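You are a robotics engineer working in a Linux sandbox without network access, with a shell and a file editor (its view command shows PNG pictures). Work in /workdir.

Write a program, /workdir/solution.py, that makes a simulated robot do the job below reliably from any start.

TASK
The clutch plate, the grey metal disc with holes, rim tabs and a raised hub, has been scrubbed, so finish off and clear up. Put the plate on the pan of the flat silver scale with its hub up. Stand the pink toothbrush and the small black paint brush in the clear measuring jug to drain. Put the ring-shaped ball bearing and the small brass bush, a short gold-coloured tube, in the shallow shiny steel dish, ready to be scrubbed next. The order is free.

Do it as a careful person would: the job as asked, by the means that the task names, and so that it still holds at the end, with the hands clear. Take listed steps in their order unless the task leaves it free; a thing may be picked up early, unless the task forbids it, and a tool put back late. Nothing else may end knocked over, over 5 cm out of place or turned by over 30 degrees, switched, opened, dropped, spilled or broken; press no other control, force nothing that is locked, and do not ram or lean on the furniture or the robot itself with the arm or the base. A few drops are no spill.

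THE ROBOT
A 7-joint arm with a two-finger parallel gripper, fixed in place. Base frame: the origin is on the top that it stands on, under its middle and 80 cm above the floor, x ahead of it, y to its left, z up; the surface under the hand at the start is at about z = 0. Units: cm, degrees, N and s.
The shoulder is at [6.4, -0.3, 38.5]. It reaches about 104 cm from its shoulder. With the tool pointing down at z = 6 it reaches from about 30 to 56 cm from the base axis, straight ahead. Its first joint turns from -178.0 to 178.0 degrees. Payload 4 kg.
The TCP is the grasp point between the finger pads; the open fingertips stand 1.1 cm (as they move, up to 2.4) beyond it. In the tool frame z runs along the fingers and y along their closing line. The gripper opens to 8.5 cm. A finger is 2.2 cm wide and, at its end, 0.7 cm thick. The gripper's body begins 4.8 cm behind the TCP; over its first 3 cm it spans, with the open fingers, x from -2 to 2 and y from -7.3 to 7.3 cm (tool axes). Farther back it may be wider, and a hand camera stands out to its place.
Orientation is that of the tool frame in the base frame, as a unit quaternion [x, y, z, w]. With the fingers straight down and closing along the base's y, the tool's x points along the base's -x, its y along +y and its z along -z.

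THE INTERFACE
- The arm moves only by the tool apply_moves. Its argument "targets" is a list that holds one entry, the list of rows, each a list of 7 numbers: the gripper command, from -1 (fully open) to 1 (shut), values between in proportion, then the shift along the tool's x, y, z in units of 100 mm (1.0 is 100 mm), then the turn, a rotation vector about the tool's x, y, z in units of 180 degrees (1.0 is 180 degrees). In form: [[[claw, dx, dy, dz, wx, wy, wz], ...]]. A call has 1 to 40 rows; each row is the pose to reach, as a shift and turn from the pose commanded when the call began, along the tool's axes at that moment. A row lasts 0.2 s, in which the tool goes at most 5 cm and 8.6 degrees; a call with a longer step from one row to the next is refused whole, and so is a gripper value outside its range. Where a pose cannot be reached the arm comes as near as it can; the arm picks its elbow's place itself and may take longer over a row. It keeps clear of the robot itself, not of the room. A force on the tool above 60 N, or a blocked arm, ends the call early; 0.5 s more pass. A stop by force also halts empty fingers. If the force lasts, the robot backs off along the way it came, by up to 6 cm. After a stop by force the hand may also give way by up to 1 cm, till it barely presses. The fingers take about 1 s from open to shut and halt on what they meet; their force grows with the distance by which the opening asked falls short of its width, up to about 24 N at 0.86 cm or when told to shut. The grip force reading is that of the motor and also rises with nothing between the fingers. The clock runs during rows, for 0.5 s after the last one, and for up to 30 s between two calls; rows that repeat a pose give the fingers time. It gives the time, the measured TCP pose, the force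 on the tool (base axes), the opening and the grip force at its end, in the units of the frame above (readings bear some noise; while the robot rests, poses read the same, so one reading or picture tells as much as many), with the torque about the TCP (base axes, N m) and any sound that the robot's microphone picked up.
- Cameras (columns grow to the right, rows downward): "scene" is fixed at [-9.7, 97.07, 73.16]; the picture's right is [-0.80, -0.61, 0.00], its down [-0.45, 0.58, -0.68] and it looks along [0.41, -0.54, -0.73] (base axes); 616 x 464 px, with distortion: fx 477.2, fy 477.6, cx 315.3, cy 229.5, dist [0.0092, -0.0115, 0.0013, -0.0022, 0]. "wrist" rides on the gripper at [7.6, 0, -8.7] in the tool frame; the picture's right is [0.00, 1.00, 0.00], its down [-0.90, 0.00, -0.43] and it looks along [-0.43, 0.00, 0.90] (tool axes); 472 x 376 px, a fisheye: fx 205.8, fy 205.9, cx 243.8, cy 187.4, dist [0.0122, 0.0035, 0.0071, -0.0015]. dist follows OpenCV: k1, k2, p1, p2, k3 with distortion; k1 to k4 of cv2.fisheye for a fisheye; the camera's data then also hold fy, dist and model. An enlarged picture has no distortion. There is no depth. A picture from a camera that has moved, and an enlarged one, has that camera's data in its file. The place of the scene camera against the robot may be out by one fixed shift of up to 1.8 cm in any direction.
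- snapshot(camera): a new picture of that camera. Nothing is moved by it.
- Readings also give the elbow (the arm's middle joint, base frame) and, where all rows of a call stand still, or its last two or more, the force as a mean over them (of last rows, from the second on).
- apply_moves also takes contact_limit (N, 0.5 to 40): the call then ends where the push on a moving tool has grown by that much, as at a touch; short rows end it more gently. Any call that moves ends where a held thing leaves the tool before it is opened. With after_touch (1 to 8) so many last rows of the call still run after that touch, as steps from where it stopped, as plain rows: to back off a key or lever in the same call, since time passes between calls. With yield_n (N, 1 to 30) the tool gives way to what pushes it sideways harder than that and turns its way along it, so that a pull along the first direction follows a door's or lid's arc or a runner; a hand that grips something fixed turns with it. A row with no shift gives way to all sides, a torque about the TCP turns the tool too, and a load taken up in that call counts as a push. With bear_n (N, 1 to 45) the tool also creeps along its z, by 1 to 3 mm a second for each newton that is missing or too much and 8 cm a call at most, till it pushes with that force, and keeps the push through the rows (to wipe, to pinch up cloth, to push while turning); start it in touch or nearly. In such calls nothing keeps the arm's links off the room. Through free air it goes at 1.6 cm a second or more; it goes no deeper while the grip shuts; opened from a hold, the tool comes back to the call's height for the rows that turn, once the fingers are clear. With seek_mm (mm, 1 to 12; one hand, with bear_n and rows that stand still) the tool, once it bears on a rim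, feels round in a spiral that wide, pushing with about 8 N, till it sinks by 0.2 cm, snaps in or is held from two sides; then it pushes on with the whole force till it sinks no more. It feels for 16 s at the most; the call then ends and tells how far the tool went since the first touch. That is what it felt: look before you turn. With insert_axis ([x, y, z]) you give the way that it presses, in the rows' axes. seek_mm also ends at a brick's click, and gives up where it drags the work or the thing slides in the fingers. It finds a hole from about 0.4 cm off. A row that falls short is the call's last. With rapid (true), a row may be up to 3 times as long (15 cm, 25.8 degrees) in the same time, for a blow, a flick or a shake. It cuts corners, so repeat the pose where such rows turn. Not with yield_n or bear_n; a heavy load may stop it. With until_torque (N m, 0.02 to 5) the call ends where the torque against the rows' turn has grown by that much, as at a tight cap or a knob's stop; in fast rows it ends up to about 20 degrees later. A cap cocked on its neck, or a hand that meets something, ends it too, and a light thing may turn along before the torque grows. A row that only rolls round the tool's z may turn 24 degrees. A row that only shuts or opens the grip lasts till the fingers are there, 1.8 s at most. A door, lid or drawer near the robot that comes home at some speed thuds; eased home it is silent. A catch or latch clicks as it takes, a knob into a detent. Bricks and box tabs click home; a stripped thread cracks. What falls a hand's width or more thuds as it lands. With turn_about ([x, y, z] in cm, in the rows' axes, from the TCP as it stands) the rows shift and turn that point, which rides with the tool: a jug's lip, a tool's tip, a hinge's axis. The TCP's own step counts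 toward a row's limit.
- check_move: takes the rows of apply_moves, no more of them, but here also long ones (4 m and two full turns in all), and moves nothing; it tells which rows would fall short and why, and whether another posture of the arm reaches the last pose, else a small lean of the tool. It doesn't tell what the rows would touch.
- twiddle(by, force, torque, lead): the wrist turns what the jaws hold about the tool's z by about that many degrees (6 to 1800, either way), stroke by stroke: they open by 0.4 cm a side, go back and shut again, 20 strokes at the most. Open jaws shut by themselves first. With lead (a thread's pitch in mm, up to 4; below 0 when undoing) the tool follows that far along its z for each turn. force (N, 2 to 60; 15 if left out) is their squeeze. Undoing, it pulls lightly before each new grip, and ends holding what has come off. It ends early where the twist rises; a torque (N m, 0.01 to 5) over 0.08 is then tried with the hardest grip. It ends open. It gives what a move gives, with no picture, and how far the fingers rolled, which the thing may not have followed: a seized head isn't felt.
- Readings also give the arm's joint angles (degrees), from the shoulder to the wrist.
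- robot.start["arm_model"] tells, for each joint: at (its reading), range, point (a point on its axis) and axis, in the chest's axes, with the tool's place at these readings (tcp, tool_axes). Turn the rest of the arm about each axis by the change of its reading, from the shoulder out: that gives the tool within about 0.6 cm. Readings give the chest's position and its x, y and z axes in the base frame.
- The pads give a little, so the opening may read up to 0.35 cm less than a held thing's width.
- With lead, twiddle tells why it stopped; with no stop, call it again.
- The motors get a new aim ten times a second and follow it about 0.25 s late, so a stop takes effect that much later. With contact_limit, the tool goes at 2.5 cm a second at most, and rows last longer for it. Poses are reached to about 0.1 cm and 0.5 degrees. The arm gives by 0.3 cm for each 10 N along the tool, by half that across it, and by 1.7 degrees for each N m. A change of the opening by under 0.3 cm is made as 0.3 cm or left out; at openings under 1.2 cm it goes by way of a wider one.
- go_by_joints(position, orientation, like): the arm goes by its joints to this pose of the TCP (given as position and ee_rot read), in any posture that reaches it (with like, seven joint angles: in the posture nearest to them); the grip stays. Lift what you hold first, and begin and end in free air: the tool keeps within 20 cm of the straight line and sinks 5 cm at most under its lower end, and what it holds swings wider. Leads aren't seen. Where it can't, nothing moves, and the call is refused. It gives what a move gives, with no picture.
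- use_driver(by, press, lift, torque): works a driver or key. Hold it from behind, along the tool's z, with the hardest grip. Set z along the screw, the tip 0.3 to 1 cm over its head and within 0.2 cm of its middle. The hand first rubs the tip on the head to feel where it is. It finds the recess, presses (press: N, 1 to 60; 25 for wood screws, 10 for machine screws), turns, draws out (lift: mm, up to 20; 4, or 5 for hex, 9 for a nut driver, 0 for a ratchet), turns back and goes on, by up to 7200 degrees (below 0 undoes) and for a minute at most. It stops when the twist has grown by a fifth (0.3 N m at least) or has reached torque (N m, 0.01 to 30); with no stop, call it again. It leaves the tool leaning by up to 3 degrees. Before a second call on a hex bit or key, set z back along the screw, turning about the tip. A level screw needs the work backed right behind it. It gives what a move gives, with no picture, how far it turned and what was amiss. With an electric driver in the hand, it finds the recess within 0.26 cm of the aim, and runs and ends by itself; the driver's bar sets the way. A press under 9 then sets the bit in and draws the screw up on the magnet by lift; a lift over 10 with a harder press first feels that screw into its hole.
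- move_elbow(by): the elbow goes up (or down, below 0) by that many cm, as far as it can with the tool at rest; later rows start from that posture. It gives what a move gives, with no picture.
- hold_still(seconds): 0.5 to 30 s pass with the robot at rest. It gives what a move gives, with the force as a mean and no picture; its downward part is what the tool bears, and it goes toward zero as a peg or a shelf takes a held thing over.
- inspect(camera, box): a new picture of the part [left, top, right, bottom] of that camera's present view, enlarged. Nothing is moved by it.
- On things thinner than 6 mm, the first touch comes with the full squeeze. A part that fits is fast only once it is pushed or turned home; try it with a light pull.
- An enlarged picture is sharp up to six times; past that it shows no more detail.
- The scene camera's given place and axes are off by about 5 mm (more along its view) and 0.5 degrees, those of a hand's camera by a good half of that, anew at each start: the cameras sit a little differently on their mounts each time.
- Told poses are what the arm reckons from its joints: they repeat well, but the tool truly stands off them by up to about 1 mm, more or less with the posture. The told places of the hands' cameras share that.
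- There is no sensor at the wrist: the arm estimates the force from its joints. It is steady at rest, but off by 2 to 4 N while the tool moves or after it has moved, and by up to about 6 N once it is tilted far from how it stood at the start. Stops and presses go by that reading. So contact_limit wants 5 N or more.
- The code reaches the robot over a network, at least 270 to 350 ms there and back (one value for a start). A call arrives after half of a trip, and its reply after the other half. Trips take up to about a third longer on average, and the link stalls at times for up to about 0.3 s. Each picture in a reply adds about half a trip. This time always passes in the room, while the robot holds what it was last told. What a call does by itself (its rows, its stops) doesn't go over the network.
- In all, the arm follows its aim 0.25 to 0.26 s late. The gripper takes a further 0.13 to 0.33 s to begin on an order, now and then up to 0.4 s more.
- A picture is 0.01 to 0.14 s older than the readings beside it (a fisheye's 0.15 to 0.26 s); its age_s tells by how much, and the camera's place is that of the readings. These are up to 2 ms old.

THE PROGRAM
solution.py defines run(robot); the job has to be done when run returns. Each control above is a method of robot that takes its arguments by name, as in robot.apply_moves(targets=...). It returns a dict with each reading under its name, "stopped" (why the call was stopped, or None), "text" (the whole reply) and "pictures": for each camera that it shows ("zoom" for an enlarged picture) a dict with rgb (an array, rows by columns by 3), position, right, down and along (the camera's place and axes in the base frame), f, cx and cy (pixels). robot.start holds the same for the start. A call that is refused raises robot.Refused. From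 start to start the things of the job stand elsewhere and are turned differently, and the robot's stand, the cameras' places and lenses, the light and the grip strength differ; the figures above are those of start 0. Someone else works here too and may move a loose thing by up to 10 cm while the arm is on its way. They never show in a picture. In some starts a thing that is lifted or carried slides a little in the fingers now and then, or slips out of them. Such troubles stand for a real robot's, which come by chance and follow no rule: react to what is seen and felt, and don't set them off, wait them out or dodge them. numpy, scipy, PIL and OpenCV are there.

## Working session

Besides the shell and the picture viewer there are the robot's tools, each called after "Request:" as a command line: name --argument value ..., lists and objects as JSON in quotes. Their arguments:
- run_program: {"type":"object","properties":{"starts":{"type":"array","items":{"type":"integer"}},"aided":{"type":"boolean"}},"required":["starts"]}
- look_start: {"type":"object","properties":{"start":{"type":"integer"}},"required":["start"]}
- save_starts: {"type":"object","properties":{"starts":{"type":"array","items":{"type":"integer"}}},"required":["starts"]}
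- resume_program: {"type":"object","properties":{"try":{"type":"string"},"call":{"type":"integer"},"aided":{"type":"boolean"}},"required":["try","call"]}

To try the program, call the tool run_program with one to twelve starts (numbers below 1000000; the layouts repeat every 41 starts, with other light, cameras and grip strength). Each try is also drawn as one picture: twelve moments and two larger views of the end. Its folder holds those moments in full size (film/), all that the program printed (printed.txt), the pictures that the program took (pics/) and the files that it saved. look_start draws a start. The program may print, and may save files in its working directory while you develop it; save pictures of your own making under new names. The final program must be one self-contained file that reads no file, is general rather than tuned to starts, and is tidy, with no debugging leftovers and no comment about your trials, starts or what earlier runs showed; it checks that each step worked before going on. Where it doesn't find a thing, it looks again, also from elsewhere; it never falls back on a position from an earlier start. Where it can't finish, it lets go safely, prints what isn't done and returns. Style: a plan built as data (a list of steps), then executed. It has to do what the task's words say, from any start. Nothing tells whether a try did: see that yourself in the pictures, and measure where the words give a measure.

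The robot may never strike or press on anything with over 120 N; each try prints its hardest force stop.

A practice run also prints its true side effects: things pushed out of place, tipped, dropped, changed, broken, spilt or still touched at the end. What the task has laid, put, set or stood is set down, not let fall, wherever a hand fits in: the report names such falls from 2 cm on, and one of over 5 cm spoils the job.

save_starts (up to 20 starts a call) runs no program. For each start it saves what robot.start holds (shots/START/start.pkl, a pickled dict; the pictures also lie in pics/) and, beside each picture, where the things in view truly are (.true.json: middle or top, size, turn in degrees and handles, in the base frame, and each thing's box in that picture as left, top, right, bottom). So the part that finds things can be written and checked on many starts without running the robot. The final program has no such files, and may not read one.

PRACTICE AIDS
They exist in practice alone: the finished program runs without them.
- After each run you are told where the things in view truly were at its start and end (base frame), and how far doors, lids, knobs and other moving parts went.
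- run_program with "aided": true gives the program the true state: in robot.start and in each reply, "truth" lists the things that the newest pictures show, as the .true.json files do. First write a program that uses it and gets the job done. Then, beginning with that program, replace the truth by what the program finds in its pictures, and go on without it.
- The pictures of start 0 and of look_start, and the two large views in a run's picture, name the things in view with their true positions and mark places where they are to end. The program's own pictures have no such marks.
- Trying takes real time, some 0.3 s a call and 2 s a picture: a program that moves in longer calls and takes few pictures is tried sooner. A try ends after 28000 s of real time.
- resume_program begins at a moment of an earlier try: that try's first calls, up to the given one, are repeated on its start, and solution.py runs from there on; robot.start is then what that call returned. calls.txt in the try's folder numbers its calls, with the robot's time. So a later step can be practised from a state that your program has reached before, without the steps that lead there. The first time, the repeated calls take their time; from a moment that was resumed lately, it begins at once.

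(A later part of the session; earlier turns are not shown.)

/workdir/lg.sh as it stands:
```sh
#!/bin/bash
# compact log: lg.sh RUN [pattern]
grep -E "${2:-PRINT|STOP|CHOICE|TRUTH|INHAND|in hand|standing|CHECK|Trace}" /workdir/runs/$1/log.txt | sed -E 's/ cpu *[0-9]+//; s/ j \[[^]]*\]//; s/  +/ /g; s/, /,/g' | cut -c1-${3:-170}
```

```bash
cd /workdir; sed -E 's/ cpu *[0-9]+//; s/  +/ /g; s/, /,/g' runs/016_start50/log.txt | head -24 | cut -c1-330; for r in 8 55 57; do ./lg.sh 016_start$r "TRUTH|STOP|CHECK|in hand|match.* 0\.[0-4][0-9] at|None" 125; done
```

```text
[ 1 0s] CHECK would fall short: row 8,9,10,11,12,13,14,15,16,17,18,19,20,21,22,23,24 (row 8: joint 6,7 at its end (1 is at the shoulder); short by 0.7 cm and 3.0 degrees; another posture of the arm reaches the last pose)
[ 2 0s] CHECK would fall short: row 8,9,10,11,12,13,14,15,16,17,18,19,20,21,22,23,24 (row 8: joint 6,7 at its end (1 is at the shoulder); short by 0.9 cm and 4.0 degrees; another posture of the arm reaches the last pose)
[ 3 0s] CHECK would fall short: row 8,9,10,11,12,13,14,15,16,17,18,19,20,21,22,23,24 (row 8: joint 6,7 at its end (1 is at the shoulder); short by 1.1 cm and 5.0 degrees; another posture of the arm reaches the last pose)
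[ 4 0s] CHECK would fall short: row 9,10,11,12,13,14,15,16,17,18,19,20,21,22,23,24,25 (row 9: joint 6,7 at its end (1 is at the shoulder); short by 1.3 cm and 7.0 degrees; another posture of the arm reaches the last pose)
[ 5 0s] CHECK would fall short: row 9,10,11,12,13,14,15,16,17,18,19,20,21,22,23,24,25,26 (row 9: joint 6,7 at its end (1 is at the shoulder); short by 0.7 cm and 3.0 degrees; another posture of the arm reaches the last pose)
[ 5 0s] route to [-40.0,46.0,46.0,0.0,-13.0,0.0] None
[ 5 0s] PRINT Setback: there is no free way.
[ 7 5s] move 4 [45.8,-4.3,42.0] gap 8.53 0N Fz -0.1 j [121,-44,80,91,44,96,141] 
[ 8 6s] move 3 [45.8,-4.2,42.0] gap 8.53 0N Fz 0.0 j [121,-44,80,91,44,96,141] 
[ 9 8s] move 4 [45.8,-4.2,42.0] gap 8.53 0N Fz -0.2 j [121,-44,80,91,44,96,141] 
[ 10 8s] CHECK would fall short: row 8,9,10,11,12,13,14,15,16,17,18,19,20,21,22,23,24 (row 8: joint 6,7 at its end (1 is at the shoulder); short by 0.7 cm and 3.0 degrees; another posture of the arm reaches the last pose)
[ 11 8s] CHECK would fall short: row 8,9,10,11,12,13,14,15,16,17,18,19,20,21,22,23,24 (row 8: joint 6,7 at its end (1 is at the shoulder); short by 0.9 cm and 4.0 degrees; another posture of the arm reaches the last pose)
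[ 12 8s] CHECK would fall short: row 8,9,10,11,12,13,14,15,16,17,18,19,20,21,22,23,24 (row 8: joint 6,7 at its end (1 is at the shoulder); short by 1.1 cm and 5.0 degrees; another posture of the arm reaches the last pose)
[ 13 8s] CHECK would fall short: row 9,10,11,12,13,14,15,16,17,18,19,20,21,22,23,24,25 (row 9: joint 6,7 at its end (1 is at the shoulder); short by 1.3 cm and 7.0 degrees; another posture of the arm reaches the last pose)
[ 14 8s] CHECK would fall short: row 9,10,11,12,13,14,15,16,17,18,19,20,21,22,23,24,25,26 (row 9: joint 6,7 at its end (1 is at the shoulder); short by 0.7 cm and 3.0 degrees; another posture of the arm reaches the last pose)
[ 14 8s] route to [-40.0,46.0,46.0,0.0,-13.0,0.0] None
[ 14 8s] PRINT Setback: there is no free way.
[ 16 13s] move 4 [45.8,-4.2,42.0] gap 8.53 0N Fz 0.0 j [121,-44,80,91,44,96,141] 
[ 17 14s] move 3 [45.8,-4.3,42.0] gap 8.53 0N Fz 0.0 j [121,-44,80,91,44,96,141] 
[ 18 16s] move 4 [45.8,-4.2,42.0] gap 8.53 0N Fz 0.2 j [121,-44,80,91,44,96,141] 
[ 19 16s] CHECK would fall short: row 8,9,10,11,12,13,14,15,16,17,18,19,20,21,22,23,24 (row 8: joint 6,7 at its end (1 is at the shoulder); short by 0.7 cm and 3.0 degrees; another posture of the arm reaches the last pose)
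[ 20 16s] CHECK would fall short: row 8,9,10,11,12,13,14,15,16,17,18,19,20,21,22,23,24 (row 8: joint 6,7 at its end (1 is at the shoulder); short by 0.9 cm and 4.0 degrees; another posture of the arm reaches the last pose)
[ 21 16s] CHECK would fall short: row 8,9,10,11,12,13,14,15,16,17,18,19,20,21,22,23,24 (row 8: joint 6,7 at its end (1 is at the shoulder); short by 1.1 cm and 5.0 degrees; another posture of the arm reaches the last pose)
[ 22 16s] CHECK would fall short: row 9,10,11,12,13,14,15,16,17,18,19,20,21,22,23,24,25 (row 9: joint 6,7 at its end (1 is at the shoulder); short by 1.3 cm and 7.0 degrees; another posture of the arm reaches the last pose)
[ 72 112s] match 2 r 12 scale 0.86 at [43.3,59.9,0.0] yaw -1 | err [0.3,-0.09] yaw -1 z 1.8 tilt None
[ 88 192s] scale 0.86 at [43.3,59.9,0.0] yaw -1 | err [0.3,-0.09] yaw -1 z 1.8 tilt None
[104 223s] match 8 r 1.5 dish 0.45 at [21.1,66.8,0.0] yaw 0 | err [-0.1,-0.29] yaw 78 z 2.1 tilt 0
[109 227s] match 9 r 1.5 dish 0.45 at [21.1,66.9,0.0] yaw 0 | err [-0.15,-0.24] yaw 78 z 2.1 tilt 0
[138 278s] match 15 r 1.5 dish 0.46 at [21.2,67.1,0.0] yaw 0 | err [0.03,0.01] yaw 78 z 2.1 tilt 0
[143 282s] match 16 r 1.5 dish 0.47 at [21.2,67.1,0.0] yaw 0 | err [-0.02,0.01] yaw 78 z 2.1 tilt 0
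[171 326s] match 21 r 1.5 scale 0.48 at [42.6,59.9,0.0] yaw -1 | err [-0.37,-0.14] yaw -1 z 1.8 tilt None
[176 330s] match 22 r 1.5 scale 0.47 at [42.6,59.8,0.0] yaw -1 | err [-0.37,-0.17] yaw -1 z 1.8 tilt None
[186 346s] match 23 r 12 scale 0.84 at [43.3,59.9,0.0] yaw -1 | err [0.28,-0.07] yaw -1 z 1.8 tilt None
[203 384s] move 10 [48.8,42.0,5.0] gap 0.0 13N Fz -1.4 INHAND [-0.73,7.07,-2.58] tilt 0/0 STOP stopped in row 7: the held thi
[231 446s] match 30 r 1.5 jug 0.46 at [28.8,7.7,0.0] yaw -92 | err [-0.19,-0.29] yaw -2 z 7.3 tilt 0
[233 446s] in hand 31 ([-0.11,-0.15,-0.66],[0.0,-6.0,-0.0])
[242 461s] in hand 34 ([0.0,-0.0,0.0],[0.0,0.0,0.0])
[279 544s] match 40 r 1.5 jug 0.45 at [28.9,8.0,0.0] yaw -88 | err [-0.11,0.03] yaw 2 z 7.3 tilt 0
[281 544s] in hand 41 ([-0.22,-0.0,-0.18],[0.0,-1.5,-0.0])
[284 549s] match 42 r 1.5 jug 0.45 at [28.9,8.0,0.0] yaw -88 | err [-0.14,0.03] yaw 2 z 7.3 tilt 0
[294 575s] match 43 r 12 jug 0.49 at [29.1,8.0,0.0] yaw -92 | err [0.06,0.03] yaw -2 z 7.3 tilt 0
[314 604s] match 49 r 12 scale 0.84 at [43.3,59.9,0.0] yaw -1 | err [0.3,-0.07] yaw -1 z 1.8 tilt None
[319 615s] match 51 r 12 jug 0.48 at [29.1,8.0,0.0] yaw -92 | err [0.09,0.03] yaw -2 z 7.3 tilt 0
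[ 68 94s] match 1 r 12 scale 0.93 at [43.1,70.2,0.0] yaw 0 | err [0.07,0.24] yaw 0 z 1.8 tilt None
[ 86 175s] scale 0.93 at [43.1,70.2,0.0] yaw 0 | err [0.07,0.24] yaw 0 z 1.8 tilt None
[164 306s] match 19 r 1.5 scale 0.50 at [43.1,70.2,0.0] yaw -0 | err [0.09,0.24] yaw -0 z 1.8 tilt None
[169 310s] match 20 r 1.5 scale 0.50 at [43.2,70.2,0.0] yaw -0 | err [0.17,0.19] yaw -0 z 1.8 tilt None
[179 326s] match 21 r 12 scale 0.92 at [43.1,70.2,0.0] yaw 0 | err [0.07,0.21] yaw 0 z 1.8 tilt None
[222 416s] match 27 r 1.5 jug 0.44 at [28.0,23.7,0.0] yaw -77 | err [-0.05,0.57] yaw 3 z 7.3 tilt 0
[224 416s] in hand 28 ([0.19,0.15,0.51],[0.0,4.5,-0.0])
[235 440s] match 31 r 1.5 jug 0.46 at [27.9,23.6,0.0] yaw -79 | err [-0.1,0.47] yaw 1 z 7.3 tilt 0
[237 440s] in hand 32 ([0.03,-0.0,-0.17],[-0.0,-1.5,-0.0])
[240 446s] match 33 r 1.5 jug 0.49 at [27.7,23.5,0.0] yaw -78 | err [-0.32,0.45] yaw 2 z 7.3 tilt 0
[278 531s] match 38 r 1.5 jug 0.49 at [28.3,22.5,0.0] yaw -81 | err [0.28,-0.63] yaw -1 z 7.3 tilt 0
[280 531s] in hand 39 ([0.0,-0.0,0.0],[0.0,0.0,0.0])
[316 593s] match 47 r 12 scale 0.93 at [43.1,70.2,0.0] yaw 0 | err [0.09,0.21] yaw 0 z 1.8 tilt None
[ 69 98s] match 1 r 12 scale 0.91 at [72.7,12.0,0.0] yaw -45 | err [-0.16,0.04] yaw 0 z 1.8 tilt None
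[ 75 134s] scale 0.91 at [72.7,12.0,0.0] yaw -45 | err [-0.16,0.04] yaw 0 z 1.8 tilt None
[155 267s] match 17 r 1.5 scale 0.79 at [72.8,12.1,0.0] yaw -45 | err [-0.04,0.12] yaw 0 z 1.8 tilt None
[160 271s] match 18 r 1.5 scale 0.80 at [72.8,12.1,0.0] yaw -45 | err [-0.06,0.12] yaw 0 z 1.8 tilt None
[170 286s] match 19 r 12 scale 0.91 at [72.7,12.0,0.0] yaw -45 | err [-0.14,0.04] yaw 0 z 1.8 tilt None
[209 368s] match 25 r 1.5 jug 0.45 at [29.8,-8.9,0.0] yaw -123 | err [-0.23,0.03] yaw -2 z 7.3 tilt 0
[211 368s] in hand 26 ([-0.02,-0.0,0.17],[-0.0,1.5,-0.0])
[214 373s] match 27 r 1.5 jug 0.44 at [30.0,-8.9,0.0] yaw -124 | err [-0.11,0.03] yaw -3 z 7.3 tilt 0
[251 455s] match 32 r 1.5 jug 0.42 at [30.1,-8.9,0.0] yaw -124 | err [0.02,0.0] yaw -3 z 7.3 tilt 0
[253 455s] in hand 33 ([0.0,-0.0,0.0],[0.0,0.0,0.0])
[256 461s] match 34 r 1.5 jug 0.45 at [30.1,-8.9,0.0] yaw -122 | err [0.02,0.0] yaw -1 z 7.3 tilt 0
[288 514s] match 41 r 12 scale 0.91 at [72.7,12.0,0.0] yaw -45 | err [-0.16,0.04] yaw 0 z 1.8 tilt None
```

```bash
cd /workdir && ls && wc -l src/*.py && cat src/10_head.py src/40_arm.py
```

```text
__pycache__
build.sh
dump.py
e1.py
e2.py
e3.py
ev.py
geo.py
kk.py
lay.py
lg.sh
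m1.py
m2.py
mont.py
moved_test.py
my
pics
plan_test.py
runs
shots
show.py
solution.py
src
src_bak1
start0
sub.py
t1.py
t10.py
t2.py
t3.py
t4.py
t5.py
t6.py
t7.py
t8.py
t9.py
tile.py
vis0.py
   74 src/10_head.py
   76 src/20_shapes.py
   60 src/25_solids.py
  170 src/30_vision.py
   33 src/35_stereo.py
  159 src/40_arm.py
  185 src/50_planner.py
  224 src/60_bench.py
  272 src/70_job.py
   72 src/collect.py
   93 src/dev.py
 1418 total
"""Clear up after scrubbing the clutch plate.

The hand camera surveys the bench. Things are found by matching their outlines in enlarged pictures,
and the clutter round them is mapped by stereo. Each step of PLAN is then carried out as: look
closely, choose a grasp and a release that the arm reaches with room to spare, pick, carry, set
down, and look whether the thing is where it belongs.

Units are cm and degrees, in the robot's base frame. The bench top is z = 0.
"""
import functools
import itertools
from collections import Counter, namedtuple

import cv2
import numpy as np
from scipy import ndimage
from scipy.spatial import cKDTree
from scipy.spatial.transform import Rotation

AHEAD, SIDE, UP = np.eye(3)


# ------------------------------------------------------------------------------------- geometry

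def heading(yaw):
    """Level unit vector(s) at an angle from the base's x axis."""
    a = np.radians(yaw)
    return np.stack([np.cos(a), np.sin(a), np.zeros_like(a)], -1)


def bearing_of(vector):
    return np.degrees(np.arctan2(vector[..., 1], vector[..., 0]))


def about(axis, angle):
    """Rotation matrix (or one for each angle) about a unit axis."""
    return Rotation.from_rotvec(np.multiply.outer(angle, axis), degrees=True).as_matrix()


def length(vector):
    return np.linalg.norm(vector, axis=-1)


def grid(*axes):
    """All combinations of the axes' values, one to a row."""
    return np.stack(np.meshgrid(*axes, indexing="ij"), -1).reshape(-1, len(axes)).astype(float)


class Pose(namedtuple("Pose", "at axes")):
    """A rigid frame: its origin, and its axes as the columns of a matrix."""

    def place(self, points):
        return self.at + np.asarray(points) @ self.axes.T

    def then(self, other):
        return Pose(self.place(other.at), self.axes @ other.axes)

    def inverse(self):
        return Pose(-self.axes.T @ self.at, self.axes.T)

    def shifted(self, by):
        return Pose(self.at + by, self.axes)

    def raised(self, by):
        return self.shifted(by * UP)

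    @property
    def yaw(self):
        return float(bearing_of(self.axes[:, 0]))


def level(at, yaw=0.0):
    return Pose(np.array(at, float), about(UP, yaw))



# -------------------------------------------------------------------------------------- the arm

SHOULDER = np.array([6.0, 0.0, 38.5])
UPPER_ARM, FOREARM, WRIST_TO_TCP = 42.08, 31.44, 30.95
NEAREST_WRIST, FARTHEST_WRIST = 27.0, 71.8


class Setback(Exception):
    """A step did not go as planned."""


def pointing(yaw, tilt):
    """Tool axes with the camera's side facing yaw, and the fingers tipped toward it from straight down."""
    return about(UP, yaw) @ about(SIDE, -tilt) @ np.diag([1.0, -1.0, -1.0])


def to_polar(tool):
    """A tool pose as azimuth, radius and height about the shoulder, swing from straight down (2), and spin."""
    out = tool.at - SHOULDER
    axes = about(UP, -bearing_of(out)) @ tool.axes
    swing = np.cross(-UP, axes[:, 2])
    swing *= np.degrees(np.arctan2(length(swing), -axes[2, 2])) / max(length(swing), 1e-9)
    spin = bearing_of(about(swing, -1) @ axes[:, 0])
    return np.array([bearing_of(out), length(out[:2]), tool.at[2], swing[0], swing[1], spin])


def from_polar(azimuth, radius, height, swing_x, swing_y, spin):
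    return Pose(SHOULDER * [1, 1, 0] + radius * heading(azimuth) + height * UP,
                about(UP, azimuth) @ about([swing_x, swing_y, 0], 1) @ pointing(spin, 0))


def wrist_from_shoulder(tool):
    return tool.at - WRIST_TO_TCP * tool.axes[:, 2] - SHOULDER


def strain(tool):
    """How awkward a tool pose is for the arm with its elbow up; infinite where it is out of reach."""
    out = wrist_from_shoulder(tool)
    span = length(out)
    if not NEAREST_WRIST <= span <= FARTHEST_WRIST or length(out[:2]) < 22:
        return np.inf
    slope = np.arcsin(out[2] / span) - np.arccos((FOREARM ** 2 + span ** 2 - UPPER_ARM ** 2) / (2 * FOREARM * span))
    forearm = np.cos(slope) * heading(bearing_of(out)) + np.sin(slope) * UP
    spin = to_polar(tool)[5]
    if forearm @ tool.axes[:, 2] < -0.3 or abs(spin) > 150:
        return np.inf
    return 0.4 * (spin / 90) ** 2 + 0.1 * max(0, span - 69) ** 2 + 0.04 * max(0, 32 - span) ** 2


def within_reach(tool):
    """The pose, moved level toward or away from the shoulder as far as the arm needs."""
    out = wrist_from_shoulder(tool)
    least, most = np.sqrt(np.maximum(np.array([NEAREST_WRIST, FARTHEST_WRIST]) ** 2 - out[2] ** 2, 22 ** 2))
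    return tool.shifted((np.clip(length(out[:2]), least, most) - length(out[:2])) * heading(bearing_of(out)))


def line(first, last, stride):
    """Poses along the straight way from one to another, without the first."""
    turn = Rotation.from_matrix(first.axes.T @ last.axes).as_rotvec(degrees=True)
    count = int(max(length(last.at - first.at) / stride, length(turn) / 8)) + 1
    return [Pose(first.at + (last.at - first.at) * part, first.axes @ about(turn, part))
            for part in np.arange(1, count + 1) / count]


def arc(first, last, bend):
    """Poses along the way round the shoulder from one to another, without the first.

    With a bend of 1 the arm turns first and reaches later; with -1 it is the other way round.
    """
    start, change = to_polar(first), to_polar(last) - to_polar(first)
    way = np.hypot(np.radians(change[0]) * (start[1] + max(change[1], 0)), length(change[1:3]))
    count = int(max(way / 3.4, (abs(change[0] + change[5]) + length(change[3:5])) / 7) * (1 + abs(bend) / 2)) + 1
    parts = np.arange(1, count)[:, None] / count
    parts = parts + bend * parts * (1 - parts) * [1, -1, 0, -1, -1, 0]
    return [within_reach(from_polar(*start + change * part)) for part in parts] + [last]


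class Arm:
    """The robot's arm, gripper and hand camera."""

    def __init__(self, robot):
        self.robot = robot
        self.read(robot.start)
        self.claw = -1.0
        self.lens = robot.start["pictures"]["wrist"]
        self.mount = self.tool.inverse().then(camera_of(self.lens))

    def read(self, reply):
        self.tool = Pose(np.array(reply["position"], float), Rotation.from_quat(reply["ee_rot"]).as_matrix())
        self.gap = reply["finger_gap"]
        return reply.get("stopped")

    def rows(self, poses):
        rows, last = [], np.zeros(3)
        for pose in poses:
            step = self.tool.inverse().then(pose)
            turn = Rotation.from_matrix(step.axes).as_rotvec() / np.pi
            last = min(turn, turn - 2 * turn / max(length(turn), 1e-9), key=lambda same: length(same - last) + (length(same) > 1.99))
            rows.append([self.claw, *(step.at / 10).tolist(), *last.tolist()])
        return [rows]

    def reaches(self, poses):
        sample = poses[::-1][::len(poses) // 40 + 1][::-1]
        return "every row is in reach" in self.robot.check_move(targets=self.rows(sample))["text"]

    def follow(self, poses, stride=4.0, **options):
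        """Go through the poses. Returns why the arm stopped early, or None."""
        steps = [step for a, b in zip([self.tool, *poses], poses) for step in line(a, b, stride)]
        for part in np.array_split(np.arange(len(steps)), len(steps) // 22 + 1):
            leg = line(self.tool, steps[part[0]], 4.5) + [steps[i] for i in part[1:]]
            stopped = self.read(self.robot.apply_moves(targets=self.rows(leg + leg[-1:] * 2), **options))
            if stopped:
                return stopped
        return None

    def go(self, poses, stride=4.0):
        stopped = self.follow(poses, stride)
        if stopped or length(self.tool.at - poses[-1].at) > 1:
            raise Setback(f"the arm stopped short ({stopped})")

    def lower(self, pose):
        """Go down to a pose, gently at last, and stop at a touch. Returns how far above the pose it ended."""
        back = self.tool.at - pose.at
        stopped = self.follow([pose.shifted(2 * back / back[2])], 0.5, contact_limit=10) if back[2] > 3 else None
        if not stopped:
            self.follow([pose], 0.25, contact_limit=7)
        return self.tool.at[2] - pose.at[2]

    def settle(self):
        self.read(self.robot.hold_still(seconds=1))

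    def set_gap(self, gap):
        self.claw = float(np.clip(1 - 2 * gap / FULL_GAP, -1, 1))
        self.read(self.robot.apply_moves(targets=[[[self.claw, 0, 0, 0, 0, 0, 0]] * 4]))

    def under_camera(self, azimuth, radius, height, tilt):
        """The tool pose that puts the camera at a place about the shoulder."""
        axes = pointing(azimuth, tilt)
        return within_reach(Pose(SHOULDER * [1, 1, 0] + radius * heading(azimuth) + height * UP - axes @ self.mount.at, axes))

    def box_round(self, points):
        """The part of the hand camera's fisheye picture in which points lie."""
        x, y, z = self.tool.then(self.mount).inverse().place(points).T
        angle = np.minimum(np.arctan2(np.hypot(x, y), z), 1.3)
        radius = angle * np.polyval([*self.lens["dist"][::-1], 1], angle ** 2) / np.maximum(np.hypot(x, y), 1e-9)
        spots = np.column_stack([x, y]) * radius[:, None] * self.lens["f"] + [self.lens["cx"], self.lens["cy"]]
        return np.clip([spots.min(0), spots.max(0)], 10, np.array(self.lens["rgb"].shape[1::-1]) - 10).ravel()

    def pictures(self, box, tile):
        """Enlarged pictures that cover a box of the hand camera's view, each at most tile pixels of it wide."""
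        low, size = np.array(box[:2]), np.subtract(box[2:], box[:2])
        if size.min() < 20:
            return []
        counts = np.ceil(size / tile)
        corners = low + grid(range(int(counts[0])), range(int(counts[1]))) * size / counts
        boxes = np.hstack([corners - 5, corners + size / counts + 5]).astype(int).tolist()
        return [self.robot.inspect(camera="wrist", box=box)["pictures"]["zoom"] for box in boxes]
```

```bash
cd /workdir && cat src/50_planner.py
```

```text
# ------------------------------------------------------------------------------------- planning

# point: where the tool's middle line passes through the thing; lowest: the height of the pads' lowest corner;
# facing: the turn of the camera's side (None where any turn will do); tilts: the favourite first;
# skews: turns from the facing that the closing fingers put right.
Hold = namedtuple("Hold", "point width lowest facing tilts skews")
ANY_TURN = range(0, 360, 15)
FLAT_TILTS = (0, 10, 18, 26, 33, 40, -12, -24, -36)
SKEWS = (0, 15, -15, 30, -30)

# The holds by which a thing can be put where it belongs.
HOLDS = {
    "plate": [Hold((0, 0, 2.4), 3.1, 0.9, None, FLAT_TILTS, ANY_TURN)],
    "bearing": [Hold((0, 0, 1.4), 5.2, 0.05, None, FLAT_TILTS, ANY_TURN)],
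    "bush": [Hold((0, 0, 1.4), 1.6, 0.05, None, FLAT_TILTS, ANY_TURN)],
    "lying bush": [Hold((0, 0, 1.0), width, 0.05, facing, FLAT_TILTS, SKEWS[:count])
                   for width, facing, count in ((1.6, 0, 5), (1.6, 180, 5), (2.2, 90, 3), (2.2, 270, 3))],
    "toothbrush": [Hold((7.0, 0, 1.0), 1.5, 0.05, 180, (30, 20, 40), (0,))],
    "paint brush": [Hold((6.4, 0, 1.0), 2.3, 0.05, 180, (30, 20, 40), (0,))],
}
# Further holds, good only for moving a thing to a handier place.
SPARE_HOLDS = {
    "toothbrush": [Hold((x, 0, 0.8), 1.4, 0.05, facing, FLAT_TILTS, SKEWS) for x in (7, 3, -1, -6) for facing in (0, 180)],
    "paint brush": [Hold((x, 0, 1.0), width, 0.05, facing, FLAT_TILTS, SKEWS)
                    for x, width in ((6.4, 2.3), (2.6, 1.6), (-2.8, 4.0)) for facing in (0, 180)],
}
OPENING_TO_PICK, OPENING_TO_LEAVE = 2.4, 1.3
LOOKING_HEIGHT, LIFT = 10.0, 4.5
ROOM_FOR_HAND, ROOM_FOR_LOAD, ROOM_ON_THE_WAY, AMPLE_ROOM = 0.7, 0.2, 1.4, 2.5

# at_pick and in_hand: the tool's pose in the thing's frame, before and after the fingers close.
Grasp = namedtuple("Grasp", "cost width opening at_pick in_hand")
# A pose for the thing, and how far above it the thing is brought before it is lowered.
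Goal = namedtuple("Goal", "cost pose approach")


def tool_in_thing(hold, tilt, skew=0):
    axes = pointing((hold.facing or 0) + skew, tilt)
    tip_height = hold.lowest + PAD_HALF_WIDTH * abs(axes[2, 0])
    return Pose(hold.point + axes[:, 2] * ((tip_height - hold.point[2]) / axes[2, 2] - fingertip(hold.width - 0.3)), axes)


def backed_off(tool, rise):
    """The tool, drawn back along its fingers until it is so much higher."""
    return tool.shifted(tool.axes[:, 2] * rise / tool.axes[2, 2])


class Room:
    """The free space round the obstacles that rise above a floor."""

    def __init__(self, points, floor=0.0):
        self.tree = cKDTree(points[points[:, 2] > floor + 0.1])

    def left(self, points, poses):
        """The least distance, up to AMPLE_ROOM, that a cloud of points keeps from the obstacles at the poses."""
        placed = np.vstack([pose.place(points) for pose in poses])
        return min(self.tree.query(placed, distance_upper_bound=AMPLE_ROOM)[0].min(), AMPLE_ROOM)

    def cramp(self, points, poses, least=ROOM_FOR_HAND):
        """A cost that grows as the room shrinks."""
        room = self.left(points, poses)
        return (AMPLE_ROOM - room) ** 2 / np.sqrt(room) if room >= least else np.inf


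def cheapest(options, extra_cost):
    """Of (cost, option) pairs, the cheapest once a slow extra cost is added, as (cost, option)."""
    best = np.inf, None
    for cost, option in sorted(options, key=lambda pair: pair[0]):
        if cost >= best[0]:
            break
        best = min(best, (cost + extra_cost(option), option), key=lambda pair: pair[0])
    return best


def grasps(match, holds, room):
    """For each hold and tilt, the best grasp that is free and in reach; the best of all first."""
    def cramp(grasp):
        tool = match.pose.then(grasp.at_pick)
        return room.cramp(hand(grasp.opening), [backed_off(tool, rise) for rise in (0, 1, 2, 3, 4, 5, 7, LOOKING_HEIGHT)])

    found = []
    for hold, tilt in ((hold, tilt) for hold in holds for tilt in hold.tilts):
        options = []
        for skew in hold.skews:
            askew = 0 if hold.facing is None else np.radians(abs(skew))
            opening = (hold.width + OPENING_TO_PICK + 2 * PAD_HALF_WIDTH * np.sin(askew)) / np.cos(askew)
            tool = match.pose.then(tool_in_thing(hold, tilt, skew))
            cost = max(strain(tool), strain(backed_off(tool, LOOKING_HEIGHT))) + ((tilt - hold.tilts[0]) / 25) ** 2 + 5 * askew ** 2
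            if opening <= FULL_GAP:
                options.append((cost, Grasp(0, hold.width, opening, tool_in_thing(hold, tilt, skew), tool_in_thing(hold, tilt))))
        cost, grasp = cheapest(options, cramp)
        if grasp:
            found.append(grasp._replace(cost=cost))
    return sorted(found, key=lambda grasp: grasp.cost)


def free_goals(form, goals, room):
    """The goals to which a thing can be lowered, each the dearer the less room it has."""
    points = solid(form)
    costs = [room.cramp(points, [goal.pose.raised(height) for height in np.arange(0, goal.approach, 1.5)], ROOM_FOR_LOAD)
             for goal in goals]
    return [goal._replace(cost=goal.cost + cost) for goal, cost in zip(goals, costs) if cost < np.inf]


def release(grasp, goals, room, start):
    """The best of the goals for a thing held so, by a hand that comes from a start pose, as (cost, goal)."""
    spin = to_polar(start)[5]
    fingers = hand(grasp.width + OPENING_TO_LEAVE)
    options = []
    for goal in goals:
        tool = goal.pose.then(grasp.in_hand)
        cost = max(strain(tool), strain(tool.raised(goal.approach)))
        if cost < np.inf:
            options.append((goal.cost + cost + ((to_polar(tool)[5] - spin) / 100) ** 2, goal))
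    return cheapest(options, lambda goal: room.cramp(fingers, [goal.pose.raised(up).then(grasp.in_hand) for up in range(6)]))


def routes(first, last, points, room, laden):
    """Ways between two tool poses on which a cloud of points keeps clear of things and bench, the lowest first.

    A laden hand rather goes round an obstacle than high over it.
    """
    def clearance(pose):
        return min(room.left(points, [pose]), pose.place(points)[:, 2].min())

    def is_clear(pose):
        needed = min(ROOM_ON_THE_WAY, *(least - 0.4 + 0.1 * length(pose.at - end.at) for end, least in ends))
        return clearance(pose) >= needed

    ends = [(end, clearance(end)) for end in (first, last)]
    choices = itertools.product((0, 1.5, 3, 4.5, 7, 10, 14, 18, 22, 26, 30, 35), (0, 1, -1) if laden else (0,))
    for rise, bend in sorted(choices, key=lambda choice: choice[0] + 4 * abs(choice[1])):
        height = min(first.at[2], last.at[2]) + rise
        up, over = (within_reach(end.raised(max(0, height - end.at[2]))) for end in (first, last))
        way = line(first, up, 3.4) + arc(up, over, bend) + line(over, last, 3.4)
        if all(is_clear(pose) for a, b in zip([first, *way], way) for pose in line(a, b, 1.3)):
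            yield way


def any_way_round(cost, at, approach):
    return [Goal(cost, level(at, yaw), approach) for yaw in ANY_TURN]


def on_the_pan(scale, form):
    return any_way_round(0, scale.place(PAN), 2.0)


def at_the_side_of(dish, form):
    outward = bearing_of(dish.at - SHOULDER)
    return [goal for turn in range(0, 360, 45) for goal in any_way_round(
        2 * abs(heading(turn)[1]), dish.at + 3.6 * heading(outward + turn) + DISH_FLOOR * UP, DISH_RIM - DISH_FLOOR + 1.5)]


def amid(dish, form):
    places = [(0, 0), *itertools.product((0.6, 1.2, 1.9), range(0, 360, 30))]
    return [goal for radius, turn in places for goal in any_way_round(
        radius / 5, dish.at + radius * heading(turn) + DISH_FLOOR * UP, DISH_RIM - DISH_FLOOR + 1.5)]


def leaning_in(jug, form):
    """A brush with its foot on the jug's floor, best leaning well and with its top just short of the rim."""
    feet = [radius * heading(turn) for radius, step in ((0.8, 90), (1.6, 30), (2.4, 20), (3.1, 20)) for turn in range(0, 360, step)]
    end = np.array([solid(form)[:, 0].min(), 0, BRUSH_MIDDLE])
    goals = []
    for yaw, lean in itertools.product(range(0, 360, 30), (5, 13, 21)):
        axes = about(UP, yaw) @ about(SIDE, lean - 90)
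        origin = jug.at + (JUG_FLOOR + 0.25 + BRUSH_MIDDLE * axes[2, 2]) * UP - axes @ end
        for foot in feet:
            top = length(foot + (JUG_RIM - JUG_FLOOR) * np.tan(np.radians(lean)) * heading(yaw))
            if top < 4.2:
                goals.append(Goal((21 - lean) / 30 + (4.2 - top) / 5, Pose(origin + foot, axes), JUG_RIM + 2))
    return goals


def handy_on_the_bench(places, form):
    """A thing lying at one of some places, with a brush's foot away from the robot."""
    goals = []
    for at, yaw in itertools.product(places, ANY_TURN):
        out = (at - SHOULDER) * [1, 1, 0]
        turned = 1 + heading(yaw) @ out / length(out) if form in SPARE_HOLDS else 0
        if turned < 0.6:
            goals.append(Goal(2 * turned + ((length(out) - 54) / 8) ** 2, level(at, yaw), 2.5))
    return goals
```

```bash
cd /workdir && cat src/60_bench.py
```

```text
# ------------------------------------------------------------------------------------ the bench

def forms_of(name):
    return FORMS.get(name, (name,))


def is_sure(match):
    return match is not None and match.score >= LOOKS[match.form].sure


def change(before, after):
    """How far a thing has moved between two matches; eight degrees count as a centimetre."""
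    if before.form != after.form:
        return np.inf
    period = LOOKS[after.form].symmetry
    turned = (after.pose.yaw - before.pose.yaw + period / 2) % period - period / 2 if period else 0
    return length(after.pose.at - before.pose.at) + abs(turned) / 8


def places_to_try(matches):
    """The places of the matches that lie apart from those before them, and within the arm's range."""
    places = []
    for at in (match.pose.at for match in matches):
        if 14 < length((at - SHOULDER)[:2]) < 98 and all(length(at - other) > 6 for other in places):
            places.append(at)
    return places


def height_map(clouds):
    """Centimetre cells (x, y, height) of all that stands well above the bench."""
    heights = np.zeros((300, 300), int)
    for cloud in clouds:
        cells, votes = np.unique(np.round(cloud).astype(int), axis=0, return_counts=True)
        cells = cells[(votes >= 8) & (np.abs(cells) < 150).all(1)]
        np.maximum.at(heights, (cells[:, 0] + 150, cells[:, 1] + 150), cells[:, 2])
    return heights


def columns(heights, explained):
    """Points that fill the height map's larger patches, leaving out the cells near explained points."""
    standing = heights > 2
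    known = np.zeros_like(standing)
    known[tuple(np.round(explained[:, :2]).astype(int).T + 150)] = True
    standing &= ~ndimage.binary_dilation(ndimage.binary_fill_holes(known), iterations=2)
    patches, _ = ndimage.label(standing, np.ones((3, 3)))
    standing &= (np.bincount(patches.ravel()) >= 12)[patches]
    tops = np.column_stack([np.argwhere(standing) - 150, heights[standing]])
    points = np.vstack([tops - depth * UP for depth in np.arange(0, 28, 1.5)])
    return points[points[:, 2] > 0]


MOST_SEARCHES = 2
Held = namedtuple("Held", "name grasp")


class Bench:
    """What is known of the bench, and the looks and moves by which the arm learns it."""

    def __init__(self, robot):
        self.arm = Arm(robot)
        scene = camera_of(robot.start["pictures"]["scene"])
        aim = scene.at - scene.axes[:, 2] * scene.at[2] / scene.axes[2, 2]
        self.middle = float(np.clip(bearing_of(aim - SHOULDER), -72, 46))
        self.things = {}
        self.clutter = np.zeros((0, 3))
        self.held = None
        self.searches = Counter()

    def room(self, without=None, floor=0.0):
        parts = [match.pose.place(solid(match.form)) for name, match in self.things.items() if name != without]
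        return Room(np.vstack([STAND, self.clutter, *parts]), floor)

    def load(self):
        """The convex parts of the held thing, in the tool frame."""
        if not self.held:
            return []
        return [self.held.grasp.in_hand.inverse().place(part) for part in SOLIDS[self.things[self.held.name].form]]

    def route(self, tool, onward=()):
        """A free way to a pose that the arm can follow, and go on from; or None."""
        points = np.vstack([hand(self.arm.gap), *self.load()])
        room = self.room(self.held.name if self.held else None)
        ways = itertools.islice(routes(self.arm.tool, tool, points, room, bool(self.held)), 5)
        return next((way for way in ways if self.arm.reaches(way + list(onward))), None)

    def travel(self, tool):
        way = self.route(tool)
        if not way:
            raise Setback("there is no free way")
        self.arm.go(way)

    def views(self, box, tile, ignored=()):
        """Views of a box of the hand camera's picture, with the hand, its load and the ignored things blanked out."""
        blockers = [self.arm.tool.place(part) for part in gripper(self.arm.gap) + self.load()]
        blockers += [match.pose.place(part) for name, match in self.things.items() if name in ignored for part in SOLIDS[match.form]]
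        return [View(picture, blockers) for picture in self.arm.pictures(box, tile)]

    def views_of(self, name, at, margin):
        """Views of a thing near a place, from where the hand is."""
        points = solid(name)
        reach = length(points[:, :2]).max() + margin
        return self.views(self.arm.box_round(at * [1, 1, 0] + cone(reach, 0, reach - margin / 2, points[:, 2].max(), 3)), 190)

    def floor_at(self, at, name):
        """The height of what a thing would lie on at a place."""
        local = {other: match.pose.inverse().place(at) for other, match in self.things.items() if other != name}
        if "scale" in local and np.all(np.abs(local["scale"][:2]) < [11, 8.5]):
            return PAN[2]
        return DISH_FLOOR if "dish" in local and length(local["dish"][:2]) < 6.5 else 0.0

    def best_match(self, views, name, at, radius, **options):
        floor = self.floor_at(at, name) if name in HOLDS else 0.0
        matches = [match for form in forms_of(name) for match in search(views, form, at, radius, floor, **options)]
        best = max(matches, key=lambda match: match.score, default=None)
        if best and name in HOLDS and radius > 1 and self.floor_at(best.pose.at, name) != floor:
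            return self.best_match(views, name, best.pose.at, 1, **options)
        return best

    def glance(self, name):
        """Check from where the hand is that a thing is still in its place, and measure that anew."""
        known = self.things[name]
        match = self.best_match(self.views_of(name, known.pose.at, 3), name, known.pose.at, 1.5, count=2,
                                yaws=(known.pose.yaw - 8, known.pose.yaw + 8))
        if not is_sure(match):
            match = self.best_match(self.views_of(name, known.pose.at, 12), name, known.pose.at, 12)
        if is_sure(match):
            self.things[name] = match
        return is_sure(match)

    def go_to_see(self, name, at, aside=0.0, beyond=0.0):
        """Bring the camera over a place, or beside it, so that neither the hand nor its load hides it."""
        out = at - SHOULDER
        height = 46 if name == "jug" else 40
        radius = np.clip(length(out[:2]) + (-6 if self.held else 3) + beyond, 36, 76)
        tilt = max(-beyond / 2, (2 if self.held else 14) + np.degrees(np.arctan2(length(out[:2]) - radius, height)))
        self.travel(self.arm.under_camera(bearing_of(out) + np.degrees(aside / radius), radius, height, tilt))

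    def look_closely(self, name, at, aside=0.0):
        self.go_to_see(name, at, aside)
        match = self.best_match(self.views_of(name, at, 12), name, at, 12)
        if is_sure(match):
            self.things[name] = match
        return is_sure(match)

    def locate(self, name):
        """Find a thing anew: where it was, from two sides, and else by a survey."""
        if name in self.things and any(self.look_closely(name, self.things[name].pose.at, aside) for aside in (0, -9)):
            return
        self.searches[name] += 1
        if self.searches[name] > MOST_SEARCHES or name not in self.survey([name]):
            raise Setback(f"the {name} was not found")

    def sweep(self, azimuths, radius, height, tilt, box):
        """Views from a row of camera places round the shoulder, beginning at the nearer end."""
        azimuths = sorted(azimuths, reverse=bool(to_polar(self.arm.tool)[0] > np.mean(azimuths)))
        row = []
        for azimuth in azimuths:
            self.travel(self.arm.under_camera(azimuth, radius, height, tilt))
            row.append(self.views(box, 120))
        return row

    def survey(self, names):
        """Look over the whole bench, map its clutter, and return those of the named things that were found."""
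        middle = self.middle + (0, 4, -4)[self.searches.total() % 3]
        rows = [self.sweep(middle + 13 * np.arange(-3, 4), 52, 56, 13, [129, 25, 359, 245]),
                self.sweep(middle + 20 * np.arange(-2, 3), 36, 50, 0, [129, 90, 359, 205])]
        heights = height_map([stereo(first, second) for row in rows for first, second in zip(row, row[1:])])
        views = [view for row in rows for place in row for view in place]
        centre = SHOULDER + 55 * heading(middle)
        found = []
        for name in names:
            matches = [match for form in forms_of(name) for match in search(views, form, centre, 64, step=0.3, count=6)]
            matches.sort(key=lambda match: -match.score)
            if matches and matches[0].score > max(0.6, 1.4 * max([match.score for match in matches[1:]], default=0)):
                self.things[name] = matches[0]
                found.append(name)
            elif any(self.look_closely(name, at) for at in places_to_try(matches)[:6]):
                found.append(name)
        self.clutter = columns(heights, np.vstack([STAND] + [match.pose.place(solid(match.form)) for match in self.things.values()]))
        return found

    def standing_match(self, views, name):
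        """The best fit of a brush that stands on the jug's floor and leans on its rim."""
        jug, foot_x = self.things["jug"].pose, solid(name)[:, 0].min()

        def poses_of(rows):
            foot = jug.at + np.column_stack([rows[:, :2], np.full(len(rows), JUG_FLOOR)])
            along = jug.at + rows[:, 3:4] * heading(rows[:, 2]) + JUG_RIM * UP - foot
            along /= length(along)[:, None]
            across = np.cross(UP, along)
            across /= np.maximum(length(across), 1e-6)[:, None]
            axes = np.stack([along, across, np.cross(along, across)], -1) @ about(AHEAD, rows[:, 4])
            return foot - foot_x * along - BRUSH_MIDDLE * axes[:, :, 2], axes

        probes = LOOKS[name].probes
        rows = grid(np.arange(-4.2, 4.3, 0.7), np.arange(-4.2, 4.3, 0.7), range(0, 360, 4), [5.2], [0])
        rows = rows[length(rows[:, :2]) < 4.5]
        rough = score(views, probes[::2] * np.r_[np.ones(6), 2, 2, 2], *poses_of(rows))
        fits = [refine(views, probes, poses_of, row, [0.3, 0.3, 2, 0.3, 20]) for row in rows[np.argsort(-rough)[:8]]]
        value, best = max(fits, key=lambda fit: fit[0])
        origins, axes = poses_of(best[None])
        return Match(name, Pose(origins[0], axes[0]), value)

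    def measure_held_brush(self):
        """See how the held brush sits in the fingers: it may have slid along or pivoted between the pads."""
        name, grasp = self.held
        expected = self.arm.tool.then(grasp.in_hand.inverse())
        box = self.arm.box_round(expected.place(block(-12, 7, -3.5, 3.5, -3, 3, 3)))
        blockers = [self.arm.tool.place(part) for part in gripper(self.arm.gap)]
        views = [View(picture, blockers, expected) for picture in self.arm.pictures(box, 190)]
        pivot = np.array(HOLDS[name][0].point, float)

        def poses_of(rows):
            axes = about(SIDE, rows[:, 3]) @ about(UP, rows[:, 4])
            return pivot + rows[:, :3] - axes @ pivot, axes

        rows = grid(np.arange(-2, 2.1, 0.25), np.arange(-0.45, 0.5, 0.15), [0], np.arange(-30, 31, 1.5), [-1.5, 0, 1.5])
        origins, axes = poses_of(rows)
        scores = score(views, LOOKS[name].probes, origins, axes) - np.abs(rows) @ [0.07, 0.05, 0, 0.005, 0.01]
        best = scores.argmax()
        if scores[best] >= 0.8 * LOOKS[name].sure:
            self.held = Held(name, grasp._replace(in_hand=Pose(origins[best], axes[best]).inverse().then(grasp.in_hand)))
```

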